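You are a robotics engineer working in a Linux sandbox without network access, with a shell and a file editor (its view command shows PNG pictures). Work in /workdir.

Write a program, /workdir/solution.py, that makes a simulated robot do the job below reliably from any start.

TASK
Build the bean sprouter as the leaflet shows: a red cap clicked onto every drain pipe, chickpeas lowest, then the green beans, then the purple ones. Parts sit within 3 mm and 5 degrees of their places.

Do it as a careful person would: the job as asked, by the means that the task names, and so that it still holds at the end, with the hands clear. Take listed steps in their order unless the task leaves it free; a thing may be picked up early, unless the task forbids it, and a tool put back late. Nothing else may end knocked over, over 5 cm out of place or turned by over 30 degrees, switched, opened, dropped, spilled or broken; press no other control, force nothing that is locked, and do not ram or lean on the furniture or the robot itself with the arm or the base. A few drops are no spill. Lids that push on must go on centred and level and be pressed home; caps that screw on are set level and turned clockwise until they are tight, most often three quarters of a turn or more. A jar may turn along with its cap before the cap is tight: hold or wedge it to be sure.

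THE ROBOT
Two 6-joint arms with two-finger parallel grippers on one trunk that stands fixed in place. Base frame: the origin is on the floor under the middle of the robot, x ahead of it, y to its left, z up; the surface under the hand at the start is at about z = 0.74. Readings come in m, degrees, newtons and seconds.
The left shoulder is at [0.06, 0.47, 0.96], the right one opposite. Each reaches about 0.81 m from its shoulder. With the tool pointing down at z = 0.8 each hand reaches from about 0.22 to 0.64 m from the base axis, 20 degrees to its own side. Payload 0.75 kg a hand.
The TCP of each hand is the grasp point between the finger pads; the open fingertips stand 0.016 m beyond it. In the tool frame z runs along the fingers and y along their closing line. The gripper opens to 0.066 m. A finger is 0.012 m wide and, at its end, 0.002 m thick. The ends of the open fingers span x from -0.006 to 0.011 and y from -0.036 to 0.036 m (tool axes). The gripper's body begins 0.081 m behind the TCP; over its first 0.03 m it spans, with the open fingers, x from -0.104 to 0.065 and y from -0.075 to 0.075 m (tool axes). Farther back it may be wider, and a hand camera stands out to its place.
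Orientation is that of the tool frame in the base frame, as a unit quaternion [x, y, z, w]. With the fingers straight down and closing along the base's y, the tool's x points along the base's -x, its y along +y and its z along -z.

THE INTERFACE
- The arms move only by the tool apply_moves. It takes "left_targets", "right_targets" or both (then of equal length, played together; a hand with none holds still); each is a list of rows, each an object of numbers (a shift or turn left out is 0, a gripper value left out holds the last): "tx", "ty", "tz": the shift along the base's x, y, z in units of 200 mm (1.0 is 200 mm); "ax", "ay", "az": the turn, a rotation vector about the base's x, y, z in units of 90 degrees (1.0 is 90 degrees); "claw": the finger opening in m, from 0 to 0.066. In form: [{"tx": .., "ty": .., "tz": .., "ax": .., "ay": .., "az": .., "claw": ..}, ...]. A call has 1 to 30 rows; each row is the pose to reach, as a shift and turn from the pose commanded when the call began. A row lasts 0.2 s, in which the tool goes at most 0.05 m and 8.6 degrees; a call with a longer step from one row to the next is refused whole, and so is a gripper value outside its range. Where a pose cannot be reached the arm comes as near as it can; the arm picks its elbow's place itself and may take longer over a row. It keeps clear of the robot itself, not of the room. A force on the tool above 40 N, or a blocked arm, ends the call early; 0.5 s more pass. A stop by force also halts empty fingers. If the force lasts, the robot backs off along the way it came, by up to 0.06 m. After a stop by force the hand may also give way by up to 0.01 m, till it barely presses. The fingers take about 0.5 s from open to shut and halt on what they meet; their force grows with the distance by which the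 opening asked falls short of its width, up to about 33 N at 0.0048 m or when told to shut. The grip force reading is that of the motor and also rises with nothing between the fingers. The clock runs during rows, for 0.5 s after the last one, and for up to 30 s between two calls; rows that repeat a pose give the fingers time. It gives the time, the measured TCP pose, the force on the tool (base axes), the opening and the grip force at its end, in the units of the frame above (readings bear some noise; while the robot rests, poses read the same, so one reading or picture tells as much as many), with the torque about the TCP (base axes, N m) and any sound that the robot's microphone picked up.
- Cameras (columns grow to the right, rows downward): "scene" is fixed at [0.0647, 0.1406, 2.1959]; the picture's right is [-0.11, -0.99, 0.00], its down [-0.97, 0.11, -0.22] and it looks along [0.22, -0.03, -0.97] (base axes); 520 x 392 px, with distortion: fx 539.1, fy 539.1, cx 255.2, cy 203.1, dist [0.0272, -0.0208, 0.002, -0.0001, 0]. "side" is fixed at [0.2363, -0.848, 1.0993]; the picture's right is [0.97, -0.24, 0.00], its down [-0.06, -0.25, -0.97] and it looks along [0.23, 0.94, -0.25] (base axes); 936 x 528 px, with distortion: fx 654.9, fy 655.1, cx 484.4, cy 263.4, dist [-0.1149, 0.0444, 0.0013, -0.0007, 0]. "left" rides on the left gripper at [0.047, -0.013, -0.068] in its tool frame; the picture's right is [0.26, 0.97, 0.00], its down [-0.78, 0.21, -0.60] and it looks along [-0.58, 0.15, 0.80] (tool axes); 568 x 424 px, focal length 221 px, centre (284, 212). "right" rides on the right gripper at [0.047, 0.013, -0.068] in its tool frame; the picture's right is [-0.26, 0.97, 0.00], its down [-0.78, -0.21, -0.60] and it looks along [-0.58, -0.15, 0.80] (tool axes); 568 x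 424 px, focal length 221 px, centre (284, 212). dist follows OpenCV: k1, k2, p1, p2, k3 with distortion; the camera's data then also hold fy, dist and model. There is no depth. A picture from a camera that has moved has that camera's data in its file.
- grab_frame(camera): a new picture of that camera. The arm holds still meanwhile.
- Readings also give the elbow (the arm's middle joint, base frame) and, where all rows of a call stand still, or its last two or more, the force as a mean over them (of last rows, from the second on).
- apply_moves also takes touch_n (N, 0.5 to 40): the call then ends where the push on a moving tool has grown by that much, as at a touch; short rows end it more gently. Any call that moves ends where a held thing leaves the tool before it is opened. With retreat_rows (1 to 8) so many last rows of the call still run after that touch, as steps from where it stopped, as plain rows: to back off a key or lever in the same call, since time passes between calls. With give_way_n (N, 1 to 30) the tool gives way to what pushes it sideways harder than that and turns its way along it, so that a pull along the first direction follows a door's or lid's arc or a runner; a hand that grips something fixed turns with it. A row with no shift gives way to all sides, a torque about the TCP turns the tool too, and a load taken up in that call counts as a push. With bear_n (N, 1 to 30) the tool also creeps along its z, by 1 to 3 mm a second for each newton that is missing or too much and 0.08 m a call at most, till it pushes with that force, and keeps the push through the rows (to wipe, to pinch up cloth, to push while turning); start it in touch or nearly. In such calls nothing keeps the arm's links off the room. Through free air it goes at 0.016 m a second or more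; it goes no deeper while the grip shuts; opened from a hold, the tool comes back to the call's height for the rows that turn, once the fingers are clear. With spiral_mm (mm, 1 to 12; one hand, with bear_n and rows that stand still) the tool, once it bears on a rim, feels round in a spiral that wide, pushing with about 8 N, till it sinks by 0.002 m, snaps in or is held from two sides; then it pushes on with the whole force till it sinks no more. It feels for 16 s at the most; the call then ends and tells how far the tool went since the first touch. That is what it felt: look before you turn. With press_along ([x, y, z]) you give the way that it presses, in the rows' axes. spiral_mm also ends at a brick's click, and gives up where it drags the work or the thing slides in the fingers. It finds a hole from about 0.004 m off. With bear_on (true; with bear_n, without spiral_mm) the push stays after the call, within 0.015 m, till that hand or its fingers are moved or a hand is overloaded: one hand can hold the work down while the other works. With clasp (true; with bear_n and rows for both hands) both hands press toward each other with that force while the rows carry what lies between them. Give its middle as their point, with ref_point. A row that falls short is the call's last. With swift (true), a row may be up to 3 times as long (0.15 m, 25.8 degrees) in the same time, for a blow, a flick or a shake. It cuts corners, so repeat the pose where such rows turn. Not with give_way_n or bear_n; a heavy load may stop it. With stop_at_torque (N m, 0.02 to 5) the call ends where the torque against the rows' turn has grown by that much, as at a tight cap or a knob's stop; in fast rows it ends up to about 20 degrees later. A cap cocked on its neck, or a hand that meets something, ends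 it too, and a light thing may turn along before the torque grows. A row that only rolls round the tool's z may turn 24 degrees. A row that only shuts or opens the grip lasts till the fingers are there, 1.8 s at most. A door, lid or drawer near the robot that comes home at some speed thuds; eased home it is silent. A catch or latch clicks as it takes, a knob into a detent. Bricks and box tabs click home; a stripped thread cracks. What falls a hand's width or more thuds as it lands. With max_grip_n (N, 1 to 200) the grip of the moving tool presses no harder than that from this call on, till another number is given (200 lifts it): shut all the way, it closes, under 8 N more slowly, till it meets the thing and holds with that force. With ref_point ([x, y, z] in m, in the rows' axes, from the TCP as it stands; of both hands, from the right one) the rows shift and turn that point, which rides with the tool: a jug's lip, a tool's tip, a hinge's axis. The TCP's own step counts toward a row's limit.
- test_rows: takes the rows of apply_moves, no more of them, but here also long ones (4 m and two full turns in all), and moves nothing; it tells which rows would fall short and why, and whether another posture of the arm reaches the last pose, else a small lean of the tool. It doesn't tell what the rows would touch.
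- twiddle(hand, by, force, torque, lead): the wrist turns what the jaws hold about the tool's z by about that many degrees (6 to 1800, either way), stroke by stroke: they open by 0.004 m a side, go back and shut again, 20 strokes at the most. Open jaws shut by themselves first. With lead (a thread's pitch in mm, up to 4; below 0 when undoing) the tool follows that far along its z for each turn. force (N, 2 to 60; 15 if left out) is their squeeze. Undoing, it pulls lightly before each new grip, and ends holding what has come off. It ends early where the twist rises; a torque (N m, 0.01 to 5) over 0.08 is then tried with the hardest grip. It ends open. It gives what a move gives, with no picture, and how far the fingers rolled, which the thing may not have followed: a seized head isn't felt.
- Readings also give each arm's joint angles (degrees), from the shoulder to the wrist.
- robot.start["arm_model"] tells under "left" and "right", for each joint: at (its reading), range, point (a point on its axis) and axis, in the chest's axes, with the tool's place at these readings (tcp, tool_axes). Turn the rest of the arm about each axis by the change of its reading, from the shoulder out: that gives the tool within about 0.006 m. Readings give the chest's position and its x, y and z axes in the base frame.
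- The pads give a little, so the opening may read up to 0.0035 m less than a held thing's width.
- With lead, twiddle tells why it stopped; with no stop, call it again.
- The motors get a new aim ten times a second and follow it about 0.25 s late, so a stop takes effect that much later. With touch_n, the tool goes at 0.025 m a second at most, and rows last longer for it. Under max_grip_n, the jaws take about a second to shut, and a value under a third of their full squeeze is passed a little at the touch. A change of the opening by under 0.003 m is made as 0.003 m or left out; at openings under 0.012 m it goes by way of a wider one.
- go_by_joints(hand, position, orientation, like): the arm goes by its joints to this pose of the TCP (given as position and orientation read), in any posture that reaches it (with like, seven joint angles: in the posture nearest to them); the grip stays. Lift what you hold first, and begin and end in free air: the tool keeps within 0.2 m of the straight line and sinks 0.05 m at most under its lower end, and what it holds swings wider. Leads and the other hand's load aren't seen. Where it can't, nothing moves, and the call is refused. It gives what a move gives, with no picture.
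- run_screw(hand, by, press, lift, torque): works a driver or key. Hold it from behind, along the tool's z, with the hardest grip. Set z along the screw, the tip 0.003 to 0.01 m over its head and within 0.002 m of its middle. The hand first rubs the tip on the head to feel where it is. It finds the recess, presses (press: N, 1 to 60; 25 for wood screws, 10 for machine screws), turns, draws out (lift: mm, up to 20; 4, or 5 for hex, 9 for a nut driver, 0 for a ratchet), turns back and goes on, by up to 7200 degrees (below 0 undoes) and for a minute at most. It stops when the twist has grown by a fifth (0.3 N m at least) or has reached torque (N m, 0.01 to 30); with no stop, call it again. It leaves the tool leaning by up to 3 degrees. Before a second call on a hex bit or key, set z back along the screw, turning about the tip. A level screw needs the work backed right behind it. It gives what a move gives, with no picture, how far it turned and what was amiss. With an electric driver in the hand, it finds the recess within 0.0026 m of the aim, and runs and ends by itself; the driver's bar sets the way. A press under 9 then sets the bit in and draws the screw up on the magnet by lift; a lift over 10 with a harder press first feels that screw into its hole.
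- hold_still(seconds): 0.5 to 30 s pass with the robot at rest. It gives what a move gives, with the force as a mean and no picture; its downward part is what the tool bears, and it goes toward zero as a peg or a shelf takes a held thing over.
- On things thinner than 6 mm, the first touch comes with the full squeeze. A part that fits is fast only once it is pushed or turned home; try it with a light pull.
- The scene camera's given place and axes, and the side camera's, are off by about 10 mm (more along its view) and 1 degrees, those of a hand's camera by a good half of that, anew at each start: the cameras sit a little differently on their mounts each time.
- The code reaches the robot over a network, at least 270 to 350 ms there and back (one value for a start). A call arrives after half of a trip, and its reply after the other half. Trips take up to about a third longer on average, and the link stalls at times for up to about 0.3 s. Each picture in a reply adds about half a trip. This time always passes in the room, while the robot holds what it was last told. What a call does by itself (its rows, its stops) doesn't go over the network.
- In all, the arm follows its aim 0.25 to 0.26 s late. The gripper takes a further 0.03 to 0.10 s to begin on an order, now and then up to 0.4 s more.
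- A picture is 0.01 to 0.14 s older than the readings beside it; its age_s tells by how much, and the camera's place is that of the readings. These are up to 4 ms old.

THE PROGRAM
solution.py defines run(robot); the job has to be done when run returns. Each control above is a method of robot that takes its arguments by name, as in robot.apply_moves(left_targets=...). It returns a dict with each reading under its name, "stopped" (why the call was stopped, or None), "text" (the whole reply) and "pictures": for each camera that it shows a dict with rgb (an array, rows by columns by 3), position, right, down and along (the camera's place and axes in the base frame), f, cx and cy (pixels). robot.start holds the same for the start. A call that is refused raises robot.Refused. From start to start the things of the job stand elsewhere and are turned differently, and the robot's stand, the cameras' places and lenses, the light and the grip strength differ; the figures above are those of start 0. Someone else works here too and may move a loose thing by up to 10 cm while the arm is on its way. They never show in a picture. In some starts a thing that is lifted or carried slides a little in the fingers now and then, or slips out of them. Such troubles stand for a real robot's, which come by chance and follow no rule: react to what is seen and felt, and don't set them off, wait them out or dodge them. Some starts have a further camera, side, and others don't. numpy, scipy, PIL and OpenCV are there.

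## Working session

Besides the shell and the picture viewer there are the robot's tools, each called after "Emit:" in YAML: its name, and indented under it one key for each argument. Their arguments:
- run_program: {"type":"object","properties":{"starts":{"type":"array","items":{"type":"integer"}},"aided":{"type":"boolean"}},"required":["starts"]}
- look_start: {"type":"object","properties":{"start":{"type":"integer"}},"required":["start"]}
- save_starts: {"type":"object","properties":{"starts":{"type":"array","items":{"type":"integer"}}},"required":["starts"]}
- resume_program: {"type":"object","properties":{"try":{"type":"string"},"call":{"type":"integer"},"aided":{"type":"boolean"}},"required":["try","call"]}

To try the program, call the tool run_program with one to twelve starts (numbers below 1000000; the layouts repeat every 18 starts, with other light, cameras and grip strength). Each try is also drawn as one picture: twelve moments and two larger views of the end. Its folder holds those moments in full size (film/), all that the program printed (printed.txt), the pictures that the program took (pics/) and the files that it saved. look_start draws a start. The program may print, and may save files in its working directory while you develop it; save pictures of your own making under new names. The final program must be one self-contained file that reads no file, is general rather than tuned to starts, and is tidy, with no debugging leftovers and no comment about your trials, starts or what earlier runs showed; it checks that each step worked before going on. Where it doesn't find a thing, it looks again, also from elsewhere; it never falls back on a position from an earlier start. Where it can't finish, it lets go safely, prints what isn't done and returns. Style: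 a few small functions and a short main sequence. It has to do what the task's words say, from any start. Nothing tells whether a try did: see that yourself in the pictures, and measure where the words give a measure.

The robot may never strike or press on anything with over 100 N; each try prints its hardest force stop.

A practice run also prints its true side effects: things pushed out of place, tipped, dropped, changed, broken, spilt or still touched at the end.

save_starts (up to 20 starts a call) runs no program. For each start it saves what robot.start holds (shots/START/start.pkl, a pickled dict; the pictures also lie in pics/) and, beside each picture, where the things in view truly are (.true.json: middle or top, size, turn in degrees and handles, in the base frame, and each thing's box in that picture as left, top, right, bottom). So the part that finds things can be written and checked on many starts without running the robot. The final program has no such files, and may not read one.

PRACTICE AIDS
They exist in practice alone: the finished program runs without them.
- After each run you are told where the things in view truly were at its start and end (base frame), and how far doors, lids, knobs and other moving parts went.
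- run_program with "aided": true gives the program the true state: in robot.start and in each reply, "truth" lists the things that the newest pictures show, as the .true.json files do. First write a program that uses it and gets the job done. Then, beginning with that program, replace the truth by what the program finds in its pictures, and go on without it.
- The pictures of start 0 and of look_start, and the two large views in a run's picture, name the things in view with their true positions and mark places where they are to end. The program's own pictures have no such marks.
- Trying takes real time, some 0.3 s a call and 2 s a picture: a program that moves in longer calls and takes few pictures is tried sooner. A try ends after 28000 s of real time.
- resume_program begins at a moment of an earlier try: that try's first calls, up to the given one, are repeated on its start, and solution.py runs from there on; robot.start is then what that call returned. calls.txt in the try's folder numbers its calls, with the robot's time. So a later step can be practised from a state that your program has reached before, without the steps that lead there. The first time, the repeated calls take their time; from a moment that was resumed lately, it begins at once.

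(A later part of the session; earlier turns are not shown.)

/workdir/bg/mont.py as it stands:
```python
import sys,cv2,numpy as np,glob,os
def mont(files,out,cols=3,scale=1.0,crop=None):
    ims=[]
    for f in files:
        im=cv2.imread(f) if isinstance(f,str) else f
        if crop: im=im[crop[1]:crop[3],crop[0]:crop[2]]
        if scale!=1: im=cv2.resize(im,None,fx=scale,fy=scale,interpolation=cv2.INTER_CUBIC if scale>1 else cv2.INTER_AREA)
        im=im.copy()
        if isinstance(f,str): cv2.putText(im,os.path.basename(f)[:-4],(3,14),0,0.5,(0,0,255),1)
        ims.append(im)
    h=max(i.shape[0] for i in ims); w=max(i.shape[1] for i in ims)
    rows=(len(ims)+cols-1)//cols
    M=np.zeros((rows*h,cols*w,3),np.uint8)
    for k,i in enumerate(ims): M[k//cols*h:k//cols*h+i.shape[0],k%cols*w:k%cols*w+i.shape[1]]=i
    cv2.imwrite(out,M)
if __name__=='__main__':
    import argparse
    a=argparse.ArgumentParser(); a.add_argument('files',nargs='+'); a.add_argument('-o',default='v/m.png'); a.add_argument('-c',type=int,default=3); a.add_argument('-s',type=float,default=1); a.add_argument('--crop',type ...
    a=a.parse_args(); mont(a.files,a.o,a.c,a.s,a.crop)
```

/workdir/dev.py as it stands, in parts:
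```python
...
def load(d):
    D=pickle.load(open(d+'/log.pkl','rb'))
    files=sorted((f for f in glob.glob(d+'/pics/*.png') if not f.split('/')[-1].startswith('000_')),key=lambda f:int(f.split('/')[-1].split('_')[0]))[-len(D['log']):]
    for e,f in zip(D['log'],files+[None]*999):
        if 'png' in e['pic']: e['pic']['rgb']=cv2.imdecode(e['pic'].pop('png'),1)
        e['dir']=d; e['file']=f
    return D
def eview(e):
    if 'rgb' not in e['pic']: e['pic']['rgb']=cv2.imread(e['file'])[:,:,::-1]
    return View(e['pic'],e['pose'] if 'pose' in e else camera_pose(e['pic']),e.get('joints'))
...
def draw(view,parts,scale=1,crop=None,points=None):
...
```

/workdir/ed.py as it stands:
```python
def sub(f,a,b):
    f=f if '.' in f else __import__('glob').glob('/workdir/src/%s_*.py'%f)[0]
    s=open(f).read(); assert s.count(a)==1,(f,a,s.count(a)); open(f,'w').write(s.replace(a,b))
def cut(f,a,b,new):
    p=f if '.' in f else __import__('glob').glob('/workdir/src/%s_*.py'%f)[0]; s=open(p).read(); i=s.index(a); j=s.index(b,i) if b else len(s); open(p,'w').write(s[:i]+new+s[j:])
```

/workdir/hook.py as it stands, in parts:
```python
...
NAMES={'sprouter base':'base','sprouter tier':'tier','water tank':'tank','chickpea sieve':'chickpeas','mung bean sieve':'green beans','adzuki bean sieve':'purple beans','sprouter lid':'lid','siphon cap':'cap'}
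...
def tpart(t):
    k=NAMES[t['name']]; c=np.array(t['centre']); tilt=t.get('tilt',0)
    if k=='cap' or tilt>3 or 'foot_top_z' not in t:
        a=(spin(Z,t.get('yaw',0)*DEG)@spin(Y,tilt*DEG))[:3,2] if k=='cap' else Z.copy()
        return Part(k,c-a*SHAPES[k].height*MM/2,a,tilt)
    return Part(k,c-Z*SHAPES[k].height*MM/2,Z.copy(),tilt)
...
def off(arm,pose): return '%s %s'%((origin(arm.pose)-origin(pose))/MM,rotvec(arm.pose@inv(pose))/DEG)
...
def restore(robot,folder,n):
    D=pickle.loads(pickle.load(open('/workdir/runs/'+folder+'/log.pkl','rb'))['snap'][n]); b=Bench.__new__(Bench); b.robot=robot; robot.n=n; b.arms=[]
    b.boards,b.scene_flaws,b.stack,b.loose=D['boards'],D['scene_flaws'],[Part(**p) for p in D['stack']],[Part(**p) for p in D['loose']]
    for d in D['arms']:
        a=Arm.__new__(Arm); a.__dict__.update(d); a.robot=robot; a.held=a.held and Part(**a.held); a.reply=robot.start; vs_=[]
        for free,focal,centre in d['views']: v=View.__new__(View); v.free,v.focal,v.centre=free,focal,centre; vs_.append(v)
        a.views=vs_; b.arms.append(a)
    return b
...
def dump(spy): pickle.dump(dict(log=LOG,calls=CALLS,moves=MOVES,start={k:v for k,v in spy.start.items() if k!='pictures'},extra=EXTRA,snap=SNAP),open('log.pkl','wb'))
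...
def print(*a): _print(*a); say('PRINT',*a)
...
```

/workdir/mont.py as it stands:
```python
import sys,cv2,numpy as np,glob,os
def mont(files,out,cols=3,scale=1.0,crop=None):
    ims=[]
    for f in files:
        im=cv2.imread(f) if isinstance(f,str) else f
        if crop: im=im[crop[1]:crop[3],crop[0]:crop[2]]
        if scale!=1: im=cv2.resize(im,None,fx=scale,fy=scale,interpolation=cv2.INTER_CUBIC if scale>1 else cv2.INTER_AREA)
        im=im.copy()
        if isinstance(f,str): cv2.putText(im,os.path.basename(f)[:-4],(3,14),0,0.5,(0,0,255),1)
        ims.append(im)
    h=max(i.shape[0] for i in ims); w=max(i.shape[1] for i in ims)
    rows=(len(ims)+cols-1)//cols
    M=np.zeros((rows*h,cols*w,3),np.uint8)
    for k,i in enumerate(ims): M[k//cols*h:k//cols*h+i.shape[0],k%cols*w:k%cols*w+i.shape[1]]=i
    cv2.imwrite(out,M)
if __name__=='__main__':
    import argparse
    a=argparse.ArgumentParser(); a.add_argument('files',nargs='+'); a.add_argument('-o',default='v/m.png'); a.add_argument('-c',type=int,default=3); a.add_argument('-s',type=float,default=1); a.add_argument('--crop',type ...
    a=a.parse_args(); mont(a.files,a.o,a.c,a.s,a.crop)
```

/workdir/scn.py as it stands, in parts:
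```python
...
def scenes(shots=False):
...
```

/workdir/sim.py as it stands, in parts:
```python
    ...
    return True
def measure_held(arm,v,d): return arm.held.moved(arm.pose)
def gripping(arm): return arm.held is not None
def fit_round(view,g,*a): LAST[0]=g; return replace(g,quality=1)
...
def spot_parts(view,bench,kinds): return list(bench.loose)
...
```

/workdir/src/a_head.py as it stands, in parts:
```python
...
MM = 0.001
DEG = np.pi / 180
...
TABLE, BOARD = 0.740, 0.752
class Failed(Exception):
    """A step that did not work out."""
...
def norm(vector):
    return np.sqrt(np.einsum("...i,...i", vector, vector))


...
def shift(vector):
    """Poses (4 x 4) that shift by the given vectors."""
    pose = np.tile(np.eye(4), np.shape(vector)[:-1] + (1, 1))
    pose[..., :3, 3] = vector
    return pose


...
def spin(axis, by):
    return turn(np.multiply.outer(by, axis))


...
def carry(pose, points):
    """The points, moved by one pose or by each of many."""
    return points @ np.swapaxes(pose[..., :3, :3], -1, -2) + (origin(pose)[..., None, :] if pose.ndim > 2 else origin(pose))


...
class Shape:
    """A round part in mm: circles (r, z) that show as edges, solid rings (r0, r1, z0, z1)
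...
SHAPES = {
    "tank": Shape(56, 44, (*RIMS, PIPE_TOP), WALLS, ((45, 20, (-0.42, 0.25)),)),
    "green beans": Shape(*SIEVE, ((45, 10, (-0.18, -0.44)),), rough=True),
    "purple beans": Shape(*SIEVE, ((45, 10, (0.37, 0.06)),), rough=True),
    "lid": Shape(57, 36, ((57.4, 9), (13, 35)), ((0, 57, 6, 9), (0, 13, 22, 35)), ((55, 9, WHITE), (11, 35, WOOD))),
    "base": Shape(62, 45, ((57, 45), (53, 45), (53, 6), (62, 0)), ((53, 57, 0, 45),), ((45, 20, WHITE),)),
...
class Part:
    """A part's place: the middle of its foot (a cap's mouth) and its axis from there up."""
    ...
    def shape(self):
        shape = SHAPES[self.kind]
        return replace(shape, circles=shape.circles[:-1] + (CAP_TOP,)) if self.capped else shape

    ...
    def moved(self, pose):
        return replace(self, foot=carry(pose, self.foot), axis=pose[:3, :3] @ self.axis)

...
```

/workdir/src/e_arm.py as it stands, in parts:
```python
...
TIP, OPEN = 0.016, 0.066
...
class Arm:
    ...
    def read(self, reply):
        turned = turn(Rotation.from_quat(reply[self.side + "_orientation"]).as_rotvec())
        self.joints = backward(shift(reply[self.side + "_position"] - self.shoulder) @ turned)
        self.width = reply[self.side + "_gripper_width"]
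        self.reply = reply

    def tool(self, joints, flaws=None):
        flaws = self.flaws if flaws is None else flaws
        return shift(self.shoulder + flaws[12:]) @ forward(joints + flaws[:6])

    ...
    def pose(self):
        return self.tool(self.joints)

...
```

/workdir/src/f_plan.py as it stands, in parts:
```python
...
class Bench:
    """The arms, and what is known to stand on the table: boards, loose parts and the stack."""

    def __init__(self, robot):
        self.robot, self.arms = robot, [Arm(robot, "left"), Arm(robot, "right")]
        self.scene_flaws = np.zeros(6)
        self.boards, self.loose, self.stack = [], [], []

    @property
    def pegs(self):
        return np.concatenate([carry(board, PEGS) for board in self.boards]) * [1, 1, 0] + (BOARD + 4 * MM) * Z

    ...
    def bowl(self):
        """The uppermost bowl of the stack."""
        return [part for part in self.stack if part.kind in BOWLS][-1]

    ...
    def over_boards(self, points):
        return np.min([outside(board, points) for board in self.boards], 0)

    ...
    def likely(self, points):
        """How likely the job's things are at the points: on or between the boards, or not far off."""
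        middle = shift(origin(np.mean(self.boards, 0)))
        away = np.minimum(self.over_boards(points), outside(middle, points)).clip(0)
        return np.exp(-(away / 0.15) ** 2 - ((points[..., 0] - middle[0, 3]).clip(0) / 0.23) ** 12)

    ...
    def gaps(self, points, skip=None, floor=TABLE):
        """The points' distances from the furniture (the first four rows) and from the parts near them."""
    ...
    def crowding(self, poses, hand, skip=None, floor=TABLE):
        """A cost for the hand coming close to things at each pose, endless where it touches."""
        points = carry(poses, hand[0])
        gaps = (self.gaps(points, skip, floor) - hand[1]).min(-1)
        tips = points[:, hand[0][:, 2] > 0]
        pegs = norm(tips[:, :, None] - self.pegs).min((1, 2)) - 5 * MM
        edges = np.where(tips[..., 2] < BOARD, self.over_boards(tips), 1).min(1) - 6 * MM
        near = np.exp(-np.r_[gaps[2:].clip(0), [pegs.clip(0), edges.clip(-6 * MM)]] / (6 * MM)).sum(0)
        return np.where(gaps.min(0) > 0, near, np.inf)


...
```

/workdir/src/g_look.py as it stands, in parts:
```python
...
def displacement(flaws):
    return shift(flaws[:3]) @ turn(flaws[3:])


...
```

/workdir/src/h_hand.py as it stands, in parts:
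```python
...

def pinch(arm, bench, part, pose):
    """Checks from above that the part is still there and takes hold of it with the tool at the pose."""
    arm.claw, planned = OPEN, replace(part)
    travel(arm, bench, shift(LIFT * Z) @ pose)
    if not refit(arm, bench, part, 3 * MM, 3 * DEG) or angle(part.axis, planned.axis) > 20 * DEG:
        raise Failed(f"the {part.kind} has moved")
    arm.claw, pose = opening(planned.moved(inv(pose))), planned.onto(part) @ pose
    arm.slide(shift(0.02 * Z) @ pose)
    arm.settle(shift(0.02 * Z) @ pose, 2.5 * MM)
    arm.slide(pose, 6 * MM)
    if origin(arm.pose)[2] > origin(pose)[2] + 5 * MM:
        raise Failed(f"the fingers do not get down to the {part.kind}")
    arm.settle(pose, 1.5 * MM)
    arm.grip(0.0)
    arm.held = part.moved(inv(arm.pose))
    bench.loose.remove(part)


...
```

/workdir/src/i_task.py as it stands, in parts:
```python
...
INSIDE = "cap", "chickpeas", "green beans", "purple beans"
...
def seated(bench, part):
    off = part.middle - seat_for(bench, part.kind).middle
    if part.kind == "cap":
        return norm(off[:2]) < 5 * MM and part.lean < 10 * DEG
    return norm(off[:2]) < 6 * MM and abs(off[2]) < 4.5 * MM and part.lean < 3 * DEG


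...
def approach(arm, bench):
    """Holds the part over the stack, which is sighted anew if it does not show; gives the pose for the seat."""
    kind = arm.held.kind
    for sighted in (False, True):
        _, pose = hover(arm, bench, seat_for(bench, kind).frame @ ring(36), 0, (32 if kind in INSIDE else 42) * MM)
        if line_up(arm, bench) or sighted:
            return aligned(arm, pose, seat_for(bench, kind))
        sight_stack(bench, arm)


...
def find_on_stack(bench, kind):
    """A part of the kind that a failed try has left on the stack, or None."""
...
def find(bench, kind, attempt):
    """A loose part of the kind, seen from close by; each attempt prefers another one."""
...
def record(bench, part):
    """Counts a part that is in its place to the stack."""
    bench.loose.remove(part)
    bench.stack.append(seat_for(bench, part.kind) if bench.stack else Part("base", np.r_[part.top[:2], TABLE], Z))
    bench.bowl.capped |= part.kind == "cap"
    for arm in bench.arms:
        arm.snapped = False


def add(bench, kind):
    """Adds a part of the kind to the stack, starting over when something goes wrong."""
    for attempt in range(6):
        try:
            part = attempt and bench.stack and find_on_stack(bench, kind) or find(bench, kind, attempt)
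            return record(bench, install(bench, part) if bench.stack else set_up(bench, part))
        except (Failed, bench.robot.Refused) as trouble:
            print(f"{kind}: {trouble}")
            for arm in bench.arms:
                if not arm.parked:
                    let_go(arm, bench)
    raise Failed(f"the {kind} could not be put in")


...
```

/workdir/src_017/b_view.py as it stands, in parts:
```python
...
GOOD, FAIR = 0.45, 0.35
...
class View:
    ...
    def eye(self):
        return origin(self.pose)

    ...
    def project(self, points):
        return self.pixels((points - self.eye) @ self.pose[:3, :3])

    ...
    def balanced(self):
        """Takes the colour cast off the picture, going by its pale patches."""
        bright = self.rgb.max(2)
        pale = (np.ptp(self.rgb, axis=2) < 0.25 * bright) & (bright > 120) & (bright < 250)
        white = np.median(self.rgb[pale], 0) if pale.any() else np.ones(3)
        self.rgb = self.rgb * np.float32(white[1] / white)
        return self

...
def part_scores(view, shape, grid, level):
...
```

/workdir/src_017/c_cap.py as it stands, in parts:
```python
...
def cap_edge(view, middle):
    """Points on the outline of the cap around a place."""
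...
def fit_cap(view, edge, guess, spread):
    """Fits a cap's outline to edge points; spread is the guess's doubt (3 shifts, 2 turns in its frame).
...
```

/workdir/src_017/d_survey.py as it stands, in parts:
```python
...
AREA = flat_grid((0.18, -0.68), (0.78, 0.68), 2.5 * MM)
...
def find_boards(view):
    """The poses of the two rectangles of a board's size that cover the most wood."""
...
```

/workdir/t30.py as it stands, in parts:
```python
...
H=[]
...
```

View /workdir/v/m.png

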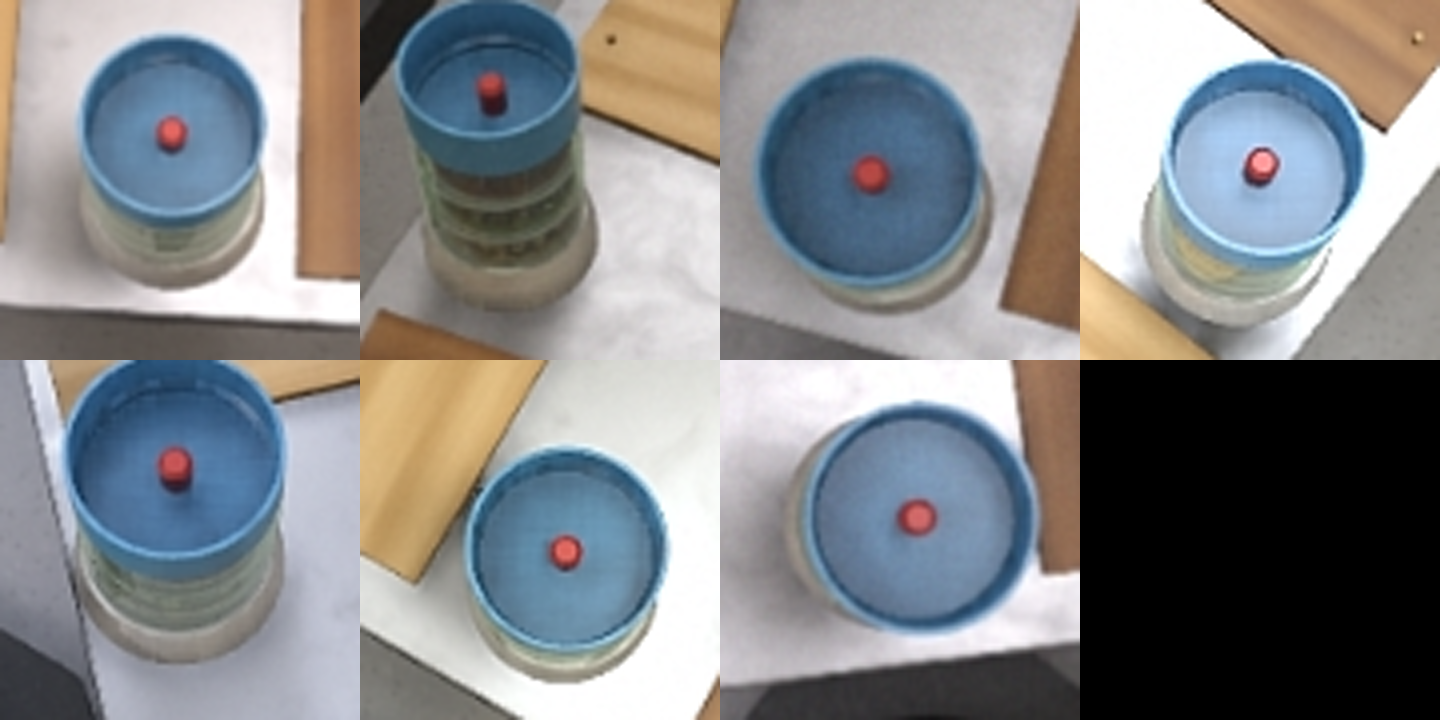

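```bash
cd /workdir && export OMP_NUM_THREADS=1 OPENBLAS_NUM_THREADS=1; ls runs | tail -40 | tr '\n' ' '; cat > t38.py <<'E'
exec(open('dev.py').read())
ims=[]; R=[]
for d in sorted(glob.glob('runs/01[6-9]*')):
    try: D=load(d)
    except Exception: continue
    L=D['log']; S=[(n,pickle.loads(s)) for n,s in D.get('snap',{}).items()]; S=[(n,s) for n,s in S if s['tag']=='lid']
    if not S: continue
    n,s=S[0]; e=[e for e in L if e['cam']=='scene' and e['n']>n]
    if not e: continue
    e=e[0]; v=eview(e); v.pose=v.pose@displacement(s['scene_flaws']); v.balanced()
    T=[tpart(t) for t in e['truth'] if t['name'] in NAMES]; b=[t for t in T if t.kind=='base']; k=[t for t in T if t.kind=='tank'][0]
    if not b: print(d,'no base'); continue
    b=b[0]
    out=''
    for rf in (61.5,62,62.5):
        SHAPES['sp']=Shape(62,197,((56,197),(53,197),(rf,0),(57,45)),((53,56,159,197),(0,56,45,159),(0,57,0,45)))
        g=Part('sp',s['stack'][0]['foot'],Z); f=fit_round(v,g,(3*MM,.5*MM,1.2*DEG))
        out+=' %s q%.2f'%((f.top-f.foot-(k.top-b.foot))[:2]/MM,f.quality)
        if rf==62: F=f
    print(d[5:],'true',(k.top-b.foot)/MM,'err',out,'top',(F.top-k.top)/MM)
    u=v.project(F.middle).astype(int); ims.append(draw(v,[F],4,(u[0]-45,u[1]-45,u[0]+45,u[1]+45)))
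mont(ims,'v/m.png',4,1)
E
python3 t38.py
```

```text
008_start0 008_start10 009_start0 010_start0 011_start0 012_start0 013_start37 013_start38 013_start39 013_start40 013_start41 013_start42 013_start43 013_start45 013_start47 013_start48 013_start49 013_start50 014_start0 014_start12 014_start7 014_start8 015_start0 015_start12 015_start7 015_start8 016_start8 017_start0 017_start10 017_start3 017_start7 018_start10 019_start55 019_start56 019_start58 019_start59 019_start63 019_start64 019_start65 019_start68 017_start0 true [ -2.   -2.  197.5] err  [-1.3  2. ] q0.64 [-1.8  1.8] q0.66 [-2.4  2. ] q0.68 top [ 9.6 -1.1 -0. ]
017_start7 true [  2.    0.  197.5] err  [-1.1  3.4] q0.69 [-1.4  3.9] q0.70 [-1.7  4.4] q0.70 top [ 1.6 -2.4 -0. ]
019_start55 true [ -1.    4.  197.5] err  [-0.1 -0.8] q0.71 [-0.5 -0.9] q0.72 [-0.9 -1. ] q0.72 top [-0.6  2.1  0. ]
019_start56 true [  3.   -2.  197.5] err  [-1.1 -1.8] q0.65 [-0.8 -2. ] q0.69 [-0.2 -2.1] q0.69 top [-4.3 -0.4  0. ]
019_start58 true [  1.   -1.  197.5] err  [-0.1  1. ] q0.53 [-0.3  0.6] q0.54 [-0.6  0.2] q0.54 top [-1.5  2.8 -0. ]
019_start59 true [  2.    2.  197.5] err  [-1.1  0.3] q0.69 [-1.3  0.7] q0.70 [-1.3  1.4] q0.70 top [-3.3  1.9  0. ]
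019_start63 true [  3.    0.  197.5] err  [-0.5  0.3] q0.59 [-0.6 -0.3] q0.58 [-0.2 -1. ] q0.58 top [ 6.7 -1.7  0. ]
019_start64 true [  0.    3.  197.5] err  [ 1.7 -0.2] q0.54 [ 1.2 -0.3] q0.56 [ 0.8 -0.7] q0.58 top [-0.6 -5.9 -0. ]
019_start65 true [  0.    1.  197.5] err  [-2.9  2.3] q0.47 [-1.6  0.2] q0.50 [-0.2  0.7] q0.48 top [ 0.3  0.3 -0. ]
```

```bash
cd /workdir && cat t30.py t31.py | head -80; cat x7.py; cat all.sh; cat t9.py; grep -n "mount\|DONE lid" runs/019_start55/trace.txt | tail -3; python3 - <<'E'
import pickle
for r in ('55','56','58','59','63','64','65'):
    D=pickle.load(open('/workdir/runs/019_start%s/log.pkl'%r,'rb')); print(r,[(n,pickle.loads.__name__[:0]) [0] for n in list(D['snap'])[-3:]], D['calls'][-1]['n'])
E
```

```text
exec(open('dev.py').read())
H=[]
for r in sorted(glob.glob('runs/019_*'))+['runs/017_start0','runs/017_start7']:
    L=load(r)['log']
    for i,e in enumerate(L):
        if e.get('held') and e['tag']=='pick' and e['held']['kind']!='cap' and L[i-1].get('fit'):
            p=L[i-1]; TRUTH[0]=p['truth']; f0=Part(**p['fit']); t0=true(f0); TRUTH[0]=e['truth']; g=Part(**e['held']).moved(e['tool']); t=true(g)
            if t and t0 and t.quality<=1 and g.kind!='base': H.append((r[14:],e,g,t.moved(shift(f0.middle-t0.middle))))
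def test(name,f,kinds):
    R={}
    for r,e,g,t in H:
        if g.kind in kinds:
            fit=f(eview(e),g); R.setdefault(g.kind if g.kind not in INSIDE else 'sieve',[]).append([fit.lean/DEG,norm((fit.foot-t.foot)[:2])/MM,(fit.foot-t.foot)[2]/MM,fit.quality*100])
    for k,r in R.items():
        r=np.array(r); print('%-8s %-5s'%(name,k),len(r),'lean',np.percentile(r[:,0],[50,90,100]),'xy',np.percentile(r[:,1],[50,90,100]),'z',np.percentile(r[:,2],[0,50,100]),'q',np.percentile(r[:,3],[0,10,50]))
if __name__=='__main__':
    ALL=INSIDE
    for l in (2.9,1,.4): test('l%.1f'%l,lambda v,g:fit_round(v,g,(3*MM,2*MM if l<2 else 3*MM,l*DEG)),ALL)
exec(open('t30.py').read().split("if __name__")[0])
rng=np.random.default_rng(0); OUT=[]
for r,e,g,t in [h for h in H if h[2].kind in BOWLS]:
    v=eview(e); tool=e['tool']
    for slip in (0,1,2):
        m=np.eye(4) if slip==0 else tool@shift(np.r_[rng.normal()*3,0,rng.uniform(-8,0)]*MM)@inv(tool) if slip==1 else tool@shift(6*MM*Z)@spin(Y,rng.choice([-1,1])*rng.uniform(3,10)*DEG)@shift(-6*MM*Z)@inv(tool)
        gg=g.moved(m); fits=[fit_round(v,gg,s) for s in((3*MM,3*MM,.4*DEG),(7*MM,7*MM,.4*DEG),(6*MM,6*MM,5*DEG))]
        OUT.append((g.kind if g.kind not in INSIDE else 'sieve',slip,[[f.lean/DEG,norm((f.foot-t.foot)[:2])/MM,abs(f.foot-t.foot)[2]/MM,f.quality] for f in fits]))
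pickle.dump(OUT,open('v/held.pkl','wb'))
FOLDER,CALL='017_start10',237
def exp(robot):
    bench=restore(robot,FOLDER,CALL); arm=[a for a in bench.arms if a.held][0]; arm.lag*=0
    def tr():
        arm.look(); a,b=true(arm.held.moved(arm.pose)),true(bench.bowl); return a,b
    trials=[(0,0,.8),(2,0,.8),(0,3,.8),(-3,0,.8),(0,-3,.8),(3,3,.8),(-3,-3,.8),(4,-2,.8),(-2,4,.8),(5,0,1.2),(0,5,1.2),(-5,0,1.2),(0,-5,1.2),(0,0,1.2),(2,0,0),(0,2,0),(-2,0,0),(0,-2,0),(0,0,.8)]
    for k,(dx,dy,w) in enumerate(trials):
        seat=seat_for(bench,arm.held.kind)
        if k==0: _,pose=hover(arm,bench,seat.frame@ring(36),0,.042)
        else: arm.slide(shift(.03*Z)@pose)
        with suppress(Failed): measure_held(arm,arm.look(),1.5*MM)
        a,b=true(arm.held.moved(arm.pose)),true(bench.bowl); held=arm.held.moved(arm.pose)
        bench.bowl.foot=np.r_[(b.middle+held.middle-a.middle)[:2],bench.bowl.foot[2]]; b0=b
        pose=shift(np.array([dx,dy,0])*MM)@aligned(arm,pose,seat_for(bench,held.kind))
        arm.settle(shift(.01*Z)@pose,1.2*MM)
        try: arm.nestle(pose,w*DEG)
        except Failed as e: say('TRIAL failed',e)
        a,b=tr(); base=true(bench.stack[0])
        say('TRIAL',dx,dy,w,'off',(origin(arm.pose)-origin(pose))/MM,'rel',(a.middle-b.middle)/MM,'tilt',a.quality,b.quality,'moved',(b.middle-b0.middle)[:2]/MM,'drift',base and (a.middle-base.middle)[:2]/MM,'F',arm.reply[arm.side+'_force'])
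run=devrun(exp)
#!/bin/bash
export OMP_NUM_THREADS=1 OPENBLAS_NUM_THREADS=1
seed=${1:-0}; shift
echo ${@:-$(seq 0 17)} | tr ' ' '\n' | xargs -P2 -I{} sh -c "timeout 150 python3 sim.py {} $seed > v/sim{}.txt 2>&1 || echo TIMEOUT >> v/sim{}.txt"
for k in ${@:-$(seq 0 17)}; do echo "== $k"; tail -n 5 v/sim$k.txt | cut -c1-420; done
from scn import *
ALL=['base','tank','lid','chickpeas','green beans','purple beans']+['tier']*3+['cap']*4
Q={}; ims=[]
for d,v,T in scenes(len(sys.argv)>1):
    v.balanced(); t0=time.time(); b=Bench(); b.boards=list(find_boards(v)); t1=time.time(); P=spot_parts(v,b,ALL); t2=time.time()
    true=[tpart(t) for t in T if t['name'] in NAMES]; near=lambda p:min([q for q in true if q.kind==p.kind] or [Part('cap',Z*9,Z)],key=lambda q:norm(q.middle-p.middle))
    A=np.array([p.middle for p in P]); B=np.array([near(p).middle for p in P]); z=A[:,0]+1j*A[:,1]; w=B[:,0]+1j*B[:,1]; ok=abs(z-w-np.median((z-w).real)-1j*np.median((z-w).imag))<.03
    c=np.polyfit(z[ok],w[ok],1); err=abs(np.polyval(c,z)-w)/MM
    be=[]
    odd=[p.middle for p,e in zip(P,err) if e>20 and p.kind=='cap']+[np.r_[np.array([np.real,np.imag])[0]((complex(*q.middle[:2])-c[1])/c[0]),np.imag((complex(*q.middle[:2])-c[1])/c[0]),.76] for q in true if q.kind=='cap' and abs(np.polyval(c,z)-complex(*q.middle[:2])).min()>.02]
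    for o in odd: ims.append(cv2.resize(cv2.getRectSubPix(v.rgb[...,::-1].clip(0,255).astype(np.uint8),(41,41),tuple(v.project(o))),None,fx=6,fy=6,interpolation=0))
    for t in T:
        if 'board' in t['name']:
            p=min(b.boards,key=lambda p:norm(origin(p)[:2]-t['centre'][:2])); be+=[abs(np.polyval(c,p[0,3]+1j*p[1,3])-complex(*t['centre'][:2]))/MM,(rotvec(p)[2]+np.angle(c[0]))/DEG-t['yaw']-90]
    print(d[-8:],len(P),'max %.0f'%err[err<20].max(),'bad',[(p.kind,round(e),round(float(p.quality),2)) for p,e in zip(P,err) if e>20],'board',np.round(be,1),'%.1f %.1f'%(t1-t0,t2-t1))
    print('      second',{k[:4]:round(float(min(p.quality for p in P2 if p.kind==k)/min(p.quality for p in P if p.kind==k)),2) for k in ALL[:7]}) if 0 else 0
    sec={}
    for k in ALL[:7]:
        sc=part_scores(v,SHAPES[k],AREA,BOARD)*b.likely(AREA); order=list(SHAPES)
        for p in P:
            if p.kind!='cap' and order.index(p.kind)<=order.index(k): sc*=norm((AREA-p.foot)[...,:2])>(p.shape.radius+35)*MM
        Q.setdefault('false '+k,[]).append(sc.max()) if 'shot' not in d else 0
    if 'shot' not in d:
        for p in P: Q.setdefault(p.kind,[]).append(p.quality)
print({k:np.percentile(q,[0,50,100]).round(2).tolist() for k,q in Q.items()})

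if ims: mont(ims,'v/m.png',6)
389:564|1357 DONE lid real 2939
55 [523, 539, 553] 566
56 [523, 533, 547] 559
58 [434, 444, 459] 471
59 [528, 536, 550] 563
63 [429, 446, 460] 473
64 [462, 473, 487] 500
65 [430, 441, 457] 470
```

```bash
cd /workdir && export OMP_NUM_THREADS=1 OPENBLAS_NUM_THREADS=1; cat t32.py; cat ed.py; python3 - <<'E'
from ed import *
sub('f','''        pegs = norm(tips[:, :, None] - self.pegs).min((1, 2)) - 5 * MM
        edges = np.where(tips[..., 2] < BOARD, self.over_boards(tips), 1).min(1) - 6 * MM
        near = np.exp(-np.r_[gaps[2:].clip(0), [pegs.clip(0), edges.clip(-6 * MM)]] / (6 * MM)).sum(0)
''','''        pegs = norm(tips[:, :, None] - self.pegs).min((1, 2)) - 9 * MM
        edges = np.where(tips[..., 2] < BOARD, self.over_boards(tips), 1).min(1) - 6 * MM
        near = np.exp(-np.r_[gaps[2:].clip(0), [1.5 * pegs, edges.clip(-6 * MM)]] / (6 * MM)).sum(0)
        near += sum(1.5 * (norm(tips - snag).min(1) < 4 * MM) for snag in self.snags)
''')
sub('f','''    """The arms, and what is known to stand on the table: boards, loose parts and the stack."""
''','''    """The arms, and what is known to stand on the table: boards, loose parts and the stack.
    Within a step, `snags` are where fingertips did not get to, and `visited` is whether a part went over the stack."""
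''')
sub('f','''        self.boards, self.loose, self.stack = [], [], []
''','''        self.boards, self.loose, self.stack = [], [], []
        self.snags, self.visited = [], False
''')
sub('h','''        raise Failed(f"the fingers do not get down''','''        bench.snags.extend(carry(pose, TIP * Z + np.outer([0.5, -0.5], Y) * arm.claw))
        raise Failed(f"the fingers do not get down''')
sub('i','''    kind = arm.held.kind
    for sighted''','''    kind, bench.visited = arm.held.kind, True
    for sighted''')
sub('i','''    bench.bowl.capped |= part.kind == "cap"
''','''    bench.bowl.capped |= part.kind == "cap"
    bench.snags, bench.visited = [], False
''')
sub('i','''            part = attempt and bench.stack and find_on_stack(bench, kind) or find(bench, kind, attempt)
''','''            suspect = bench.stack and (bench.visited or attempt > 1)
            part = suspect and find_on_stack(bench, kind) or find(bench, kind, attempt)
''')
sub('i','abs(off[2]) < 4.5 * MM and part.lean < 3 * DEG','abs(off[2]) < 4.5 * MM and part.lean < 2.1 * DEG')
sub('hook.py',"b.arms=[]\n","b.arms=[]; b.snags,b.visited=[],False\n")
E
```

```text
import pickle,numpy as np
np.set_printoptions(precision=1,suppress=True); OUT=pickle.load(open('v/held.pkl','rb'))
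for name,bonus in(('m.06',[0,-.03,-.06]),('m.10',[0,-.04,-.1]),('two',[0,-9,-.08])):
  for k in('tier','tank'):
    s=''
    for slip in(0,1,2):
        r=np.array([np.array(f)[(np.array(f)[:,3]+bonus).argmax()] for kk,sl,f in OUT if kk==k and sl==slip])
        s+=' | bad %2d/%d l%.1f xy%.1f q%.2f'%(((r[:,0]>2.5)|(r[:,1]>2.5)|(r[:,2]>4)).sum(),len(r),r[:,0].max(),r[:,1].max(),r[:,3].min())
    print(name,k,s)
def sub(f,a,b):
    f=f if '.' in f else __import__('glob').glob('/workdir/src/%s_*.py'%f)[0]
    s=open(f).read(); assert s.count(a)==1,(f,a,s.count(a)); open(f,'w').write(s.replace(a,b))
def cut(f,a,b,new):
    p=f if '.' in f else __import__('glob').glob('/workdir/src/%s_*.py'%f)[0]; s=open(p).read(); i=s.index(a); j=s.index(b,i) if b else len(s); open(p,'w').write(s[:i]+new+s[j:])
```

```bash
cd /workdir && export OMP_NUM_THREADS=1 OPENBLAS_NUM_THREADS=1; cat > t39.py <<'E'
exec(open('t30.py').read().split("if __name__")[0])
rng=np.random.default_rng(int(sys.argv[1])); OUT=[]
for r,e,g,t in H[int(sys.argv[1])::2]:
    v=eview(e); tool=e['tool']
    for slip in (0,1,2):
        m=np.eye(4) if slip==0 else tool@shift(np.r_[rng.normal()*3,0,rng.uniform(-8,0)]*MM)@inv(tool) if slip==1 else tool@shift(6*MM*Z)@spin(Y,rng.choice([-1,1])*rng.uniform(3,10)*DEG)@shift(-6*MM*Z)@inv(tool)
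        gg=g.moved(m); fits=[fit_round(v,gg,(s*MM,s*MM,s*MM/.06)) for s in(1.5,3,4.5,6,9)]
        OUT.append((g.kind if g.kind not in INSIDE else 'sieve',slip,[[f.lean/DEG,norm((f.foot-t.foot)[:2])/MM,abs(f.foot-t.foot)[2]/MM,f.quality] for f in fits]))
pickle.dump(OUT,open('v/held%s.pkl'%sys.argv[1],'wb'))
E
python3 t39.py 0 & python3 t39.py 1; wait; cat > t40.py <<'E'
import pickle,numpy as np
OUT=pickle.load(open('v/held0.pkl','rb'))+pickle.load(open('v/held1.pkl','rb'))
n=-9
for name,bonus in(('1.5 only',[0,n,n,n,n]),('3 only',[n,0,n,n,n]),('1.5/6',[0,n,n,-.03,n]),('3/9',[n,0,n,n,-.03]),('1.5/4.5',[0,n,-.03,n,n]),('1.5/3/9',[0,-.02,n,n,-.04]),('1.5/4.5/9',[0,n,-.02,n,-.04])):
  for k in('tier','tank','sieve','lid'):
    s=''
    for slip in(0,1,2):
        r=np.array([np.array(f)[(np.array(f)[:,3]+bonus).argmax()] for kk,sl,f in OUT if kk==k and sl==slip])
        s+=' | %2d/%d l%.1f xy%.1f q%.2f'%(((r[:,0]>2.5)|(r[:,1]>2.5)|(r[:,2]>4)).sum(),len(r),r[:,0].max(),r[:,1].max(),r[:,3].min())
    print('%-9s %-5s'%(name,k),s)
E
python3 t40.py
```

```text
1.5 only  tier   |  5/30 l4.0 xy4.9 q0.38 | 13/30 l4.6 xy4.6 q0.34 | 20/30 l8.8 xy9.0 q0.21
1.5 only  tank   |  0/11 l0.8 xy1.4 q0.51 |  5/11 l3.4 xy8.5 q0.14 |  8/11 l9.6 xy9.4 q0.18
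1.5 only  sieve  |  0/40 l1.2 xy2.2 q0.58 |  4/40 l4.1 xy2.3 q0.29 | 16/40 l12.2 xy7.1 q0.30
1.5 only  lid    |  0/9 l0.8 xy1.2 q0.63 |  1/9 l4.7 xy2.1 q0.36 |  4/9 l10.7 xy3.6 q0.39
3 only    tier   |  0/30 l1.1 xy1.7 q0.54 |  3/30 l4.8 xy3.6 q0.36 |  2/30 l5.9 xy2.7 q0.42
3 only    tank   |  0/11 l0.7 xy1.4 q0.52 |  0/11 l0.7 xy1.4 q0.52 |  4/11 l8.6 xy4.5 q0.35
3 only    sieve  |  0/40 l1.2 xy2.3 q0.57 |  0/40 l1.2 xy2.3 q0.58 |  0/40 l1.7 xy2.3 q0.54
3 only    lid    |  0/9 l1.6 xy1.2 q0.58 |  0/9 l1.6 xy1.2 q0.56 |  2/9 l3.6 xy1.3 q0.57
1.5/6     tier   |  0/30 l1.2 xy1.8 q0.53 |  0/30 l1.3 xy1.7 q0.55 |  1/30 l3.0 xy1.7 q0.52
1.5/6     tank   |  0/11 l0.8 xy1.4 q0.51 |  0/11 l0.7 xy1.5 q0.52 |  0/11 l0.9 xy1.5 q0.53
1.5/6     sieve  |  0/40 l1.2 xy2.2 q0.58 |  0/40 l1.3 xy2.3 q0.58 |  0/40 l2.3 xy2.4 q0.57
1.5/6     lid    |  0/9 l0.8 xy1.2 q0.63 |  0/9 l0.8 xy1.1 q0.61 |  1/9 l2.8 xy1.2 q0.58
3/9       tier   |  0/30 l1.1 xy1.7 q0.54 |  1/30 l4.4 xy1.7 q0.45 |  0/30 l1.2 xy1.7 q0.53
3/9       tank   |  0/11 l0.7 xy1.4 q0.52 |  0/11 l0.7 xy1.4 q0.52 |  0/11 l0.8 xy1.5 q0.54
3/9       sieve  |  0/40 l1.2 xy2.3 q0.57 |  0/40 l1.2 xy2.3 q0.58 |  0/40 l1.7 xy2.3 q0.54
3/9       lid    |  0/9 l1.6 xy1.2 q0.58 |  0/9 l1.6 xy1.2 q0.59 |  2/9 l3.6 xy1.3 q0.57
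1.5/4.5   tier   |  0/30 l1.2 xy1.7 q0.53 |  0/30 l1.3 xy1.7 q0.55 |  0/30 l1.6 xy1.7 q0.55
1.5/4.5   tank   |  0/11 l0.8 xy1.4 q0.51 |  0/11 l0.7 xy1.4 q0.52 |  0/11 l0.9 xy1.5 q0.53
1.5/4.5   sieve  |  0/40 l1.2 xy2.2 q0.58 |  0/40 l1.2 xy2.3 q0.56 |  0/40 l2.3 xy2.4 q0.55
1.5/4.5   lid    |  0/9 l0.8 xy1.2 q0.63 |  0/9 l0.8 xy1.1 q0.61 |  1/9 l3.1 xy1.2 q0.61
1.5/3/9   tier   |  0/30 l1.2 xy1.7 q0.53 |  1/30 l4.4 xy1.7 q0.45 |  1/30 l3.0 xy1.7 q0.53
1.5/3/9   tank   |  0/11 l0.8 xy1.4 q0.51 |  0/11 l0.7 xy1.4 q0.52 |  0/11 l0.9 xy1.5 q0.54
1.5/3/9   sieve  |  0/40 l1.2 xy2.2 q0.58 |  0/40 l1.2 xy2.3 q0.58 |  0/40 l2.3 xy2.3 q0.54
1.5/3/9   lid    |  0/9 l0.8 xy1.2 q0.63 |  0/9 l0.8 xy1.1 q0.64 |  2/9 l2.9 xy1.3 q0.60
1.5/4.5/9 tier   |  0/30 l1.2 xy1.7 q0.53 |  0/30 l1.3 xy1.7 q0.55 |  0/30 l1.2 xy1.7 q0.55
1.5/4.5/9 tank   |  0/11 l0.7 xy1.4 q0.52 |  0/11 l0.7 xy1.4 q0.52 |  0/11 l0.9 xy1.5 q0.53
1.5/4.5/9 sieve  |  0/40 l1.2 xy2.2 q0.58 |  0/40 l1.2 xy2.3 q0.58 |  0/40 l2.3 xy2.3 q0.55
1.5/4.5/9 lid    |  0/9 l0.8 xy1.2 q0.63 |  0/9 l0.8 xy1.2 q0.61 |  1/9 l3.1 xy1.2 q0.61
```

```bash
cd /workdir && export OMP_NUM_THREADS=1 OPENBLAS_NUM_THREADS=1; python3 - <<'E'
from ed import *
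cut('h','def measure_held','def pinch','''def fit_held(view, guess, spread):
    if guess.kind == "cap":
        return fit_cap(view, cap_edge(view, guess.middle), guess, np.r_[[spread] * 3, [spread / 0.02] * 2])[0]
    return fit_round(view, guess, (spread, spread, spread / 0.06))


def measure_held(arm, view, doubt):
    """Finds how the part sits in the fingers, where it may have slid; gives it as it stands in the room."""
    guess = arm.held.moved(arm.pose)
    fit, slid = fit_held(view, guess, doubt), fit_held(view, guess, 3 * doubt)
    if fit.quality < FAIR or slid.quality > fit.quality + (0.25 if guess.kind == "cap" else 0.03):
        fit = slid
    if fit.quality < FAIR or not gripping(arm):
        raise Failed(f"the {guess.kind} is not in the hand")
    arm.held = fit.moved(inv(arm.pose))
    return fit


''')
E
cat > t41.py <<'E'
exec(open('dev.py').read())
R=[]
for r in sorted(glob.glob('runs/019_*')):
    L=load(r)['log']
    for e in L:
        if e.get('held') and e['held']['kind']=='cap' and e['tag'] in('pick','line_up',''):
            g=Part(**e['held']).moved(e['tool']); v=eview(e); d=3*MM if e['tag']=='pick' else 1.5*MM
            a,b=fit_held(v,g,d),fit_held(v,g,3*d); R.append([a.quality,b.quality-a.quality,norm(a.foot-b.foot)/MM])
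R=np.array(R); np.set_printoptions(precision=2); print(len(R),np.percentile(R,[0,5,50,95,100],axis=0))
E
python3 t41.py; python3 t9.py 2>&1 | cut -c1-200 | tail -32
```

```text
146 [[ 0.44 -0.08  0.  ]
 [ 0.54 -0.02  0.01]
 [ 0.73  0.    0.1 ]
 [ 0.93  0.03  0.77]
 [ 1.    0.13  2.74]]
Traceback (most recent call last):
  File "/workdir/t9.py", line 5, in <module>
    v.balanced(); t0=time.time(); b=Bench(); b.boards=list(find_boards(v)); t1=time.time(); P=spot_parts(v,b,ALL); t2=time.time()
                                    ~~~~~^^
TypeError: Bench.__init__() missing 1 required positional argument: 'robot'
```

```bash
cd /workdir && export OMP_NUM_THREADS=1 OPENBLAS_NUM_THREADS=1; cat scn.py; sed -i 's/b=Bench(); /b=Bench.__new__(Bench); b.stack=[]; /' t9.py; python3 t9.py 2>&1 | cut -c1-200 | tail -32
```

```text
from dev import *
def scenes(shots=False):
    for d in sorted(glob.glob('runs/013_*'))+['runs/008_start0','runs/008_start10']+sorted(glob.glob('runs/0[2-9]?_*'))[::1]:
        try: D=load(d)
        except Exception: continue
        e=D['log'][0]
        if e['cam']=='scene' and e.get('truth'): yield d,eview(e),e['truth']+[t for t in D['start']['truth'] if 'board' in t['name']]
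    if shots:
        for k in range(36):
            s=pickle.load(open(f'shots/{k}/start.pkl','rb')); p=s['pictures']['scene']
            yield f'shot{k}',View(p,camera_pose(p)),json.load(open(f'shots/{k}/pics/000_scene.true.json'))['things']
_start37 13 max 5 bad [] board [ 2.  -1.2  1.2  0.8] 1.9 1.7
_start38 13 max 7 bad [] board [ 2.1 -0.1  2.  -0.1] 2.0 1.7
_start39 13 max 7 bad [('cap', 64, 1.0)] board [1.9 0.4 2.2 1.4] 2.0 1.7
_start40 13 max 9 bad [] board [7.5 0.2 4.4 1.7] 1.7 1.2
_start41 13 max 5 bad [] board [4.  1.3 0.9 1.8] 1.5 1.2
_start42 13 max 6 bad [] board [ 0.9  1.6  0.6 -1.4] 1.6 1.3
_start43 13 max 11 bad [] board [ 5.2  0.4  1.4 -1.1] 2.1 1.6
_start45 13 max 5 bad [] board [ 0.5 -0.9  3.5  0.1] 1.6 1.4
_start47 13 max 4 bad [('tier', 445, 0.5)] board [ 3.5 -0.1  1.2  1.4] 1.4 1.1
_start48 13 max 6 bad [] board [ 0.4 -0.4  1.4 -0.4] 2.0 1.7
_start49 13 max 5 bad [] board [ 2.9  1.1  1.9 -1.9] 1.9 1.6
_start50 13 max 8 bad [] board [2.7 0.1 0.7 1.1] 2.1 1.5
8_start0 13 max 6 bad [] board [ 1.1 -0.   1.6  1.5] 1.9 1.7
_start10 13 max 4 bad [] board [0.9 0.1 1.3 0.1] 2.1 1.6
{'false base': [0.28, 0.44, 0.59], 'false tank': [0.02, 0.03, 0.05], 'false lid': [0.17, 0.23, 0.29], 'false chickpeas': [0.13, 0.22, 0.35], 'false green beans': [0.08, 0.1, 0.14], 'false purple beans
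```

```bash
cd /workdir && export OMP_NUM_THREADS=1 OPENBLAS_NUM_THREADS=1; sed -i "s/sorted(glob.glob('runs\/0\[2-9\]?_\*'))\[::1\]/sorted(glob.glob('runs\/019_*')+glob.glob('runs\/017_*')+glob.glob('runs\/0[2-9]?_*'))/" scn.py; grep -n '"tier"' src_017/a_head.py; grep -n "^BOWL\|^RIM" src_017/a_head.py; cat > t42.py <<'E'
from scn import *
ALL=['base','tank','lid','chickpeas','green beans','purple beans']+['tier']*3+['cap']*4
SETS={'new':SHAPES['tier'].circles,'old':((56,44),(53,44),(52,6),(49,3)),'a':((56,44),(53,44),(56,6.4),(52,6),(48.6,4.3)),'b':((56,44),(53,44),(56,6.4),(53,11.2),(48.7,8.3),(48.6,4.3),(52,6))}
out={k:[] for k in SETS}; ims=[]
for d,v,T in scenes():
    v.balanced(); b=Bench.__new__(Bench); b.stack=[]; b.boards=list(find_boards(v)); P=spot_parts(v,b,ALL[:6]); true=[tpart(t) for t in T if t['name'] in NAMES]
    off=np.median([p.foot-[q for q in true if q.kind==p.kind][0].foot for p in P],0)
    free=b.likely(AREA)
    for p in P: free*=norm(AREA-p.foot*[1,1,0])>(p.shape.radius+35)*MM
    dist=np.array([norm((AREA-t.foot-off)[...,:2]) for t in true if t.kind=='tier'])
    for k,c in SETS.items():
        sc=part_scores(v,replace(SHAPES['tier'],circles=c),AREA,BOARD)*free
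        out[k].append((d[5:],min(sc[x<.02].max() for x in dist),sc[dist.min(0)>.09].max()))
for k,o in out.items():
    r=np.array([x[1]/x[2] for x in o]); print(k,np.sort(r)[:8].round(2).tolist(),np.median(r).round(2),[o[i][0] for i in np.argsort(r)[:3]])
E
python3 t42.py
```

```text
116:    "tier": Shape(56, 44, ((56, 44), (53, 44), (56, 7), (53, 11), (52, 6), (3.4, 18)), WALLS, clear=True),
119:BOWLS = ("base", "tier", "tank")
119:BOWLS = ("base", "tier", "tank")
new [0.93, 1.03, 1.09, 1.1, 1.13, 1.16, 1.21, 1.21] 1.27 ['013_start47', '013_start40', '019_start65']
old [0.9, 0.98, 1.01, 1.07, 1.08, 1.12, 1.14, 1.14] 1.19 ['013_start47', '019_start59', '019_start65']
a [0.89, 0.98, 0.99, 1.09, 1.09, 1.12, 1.14, 1.15] 1.22 ['013_start47', '019_start59', '019_start65']
b [0.81, 0.91, 0.92, 1.02, 1.02, 1.02, 1.03, 1.06] 1.13 ['013_start47', '019_start59', '019_start65']
```

```bash
cd /workdir && export OMP_NUM_THREADS=1 OPENBLAS_NUM_THREADS=1; cat > t43.py <<'E'
from scn import *
ALL=['base','tank','lid','chickpeas','green beans','purple beans']+['tier']*3+['cap']*4
ims=[]
for d,v,T in scenes():
    if d[5:] not in ('013_start47','013_start40','019_start65','019_start59'): continue
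    v.balanced(); b=Bench.__new__(Bench); b.stack=[]; b.boards=list(find_boards(v)); P=spot_parts(v,b,ALL+['tier']*2)
    im=cv2.resize(v.rgb[...,::-1].clip(0,255).astype(np.uint8),None,fx=2,fy=2,interpolation=cv2.INTER_CUBIC)
    for p in P:
        if p.kind=='tier':
            f=fit_round(v,p,(3*MM,1*MM,.5*DEG))
            cv2.putText(im,'%.2f/%.2f'%(p.quality,f.quality),tuple((v.project(p.middle)*2-[30,0]).astype(int)),0,.45,(255,0,0),1)
    u=(v.project(np.array([.45,0,.75]))*2).astype(int); ims.append(cv2.getRectSubPix(im,(900,520),tuple(u*1.)))
mont(ims,'v/m.png',2,.9)
E
python3 t43.py
```

```text
(no output)
```

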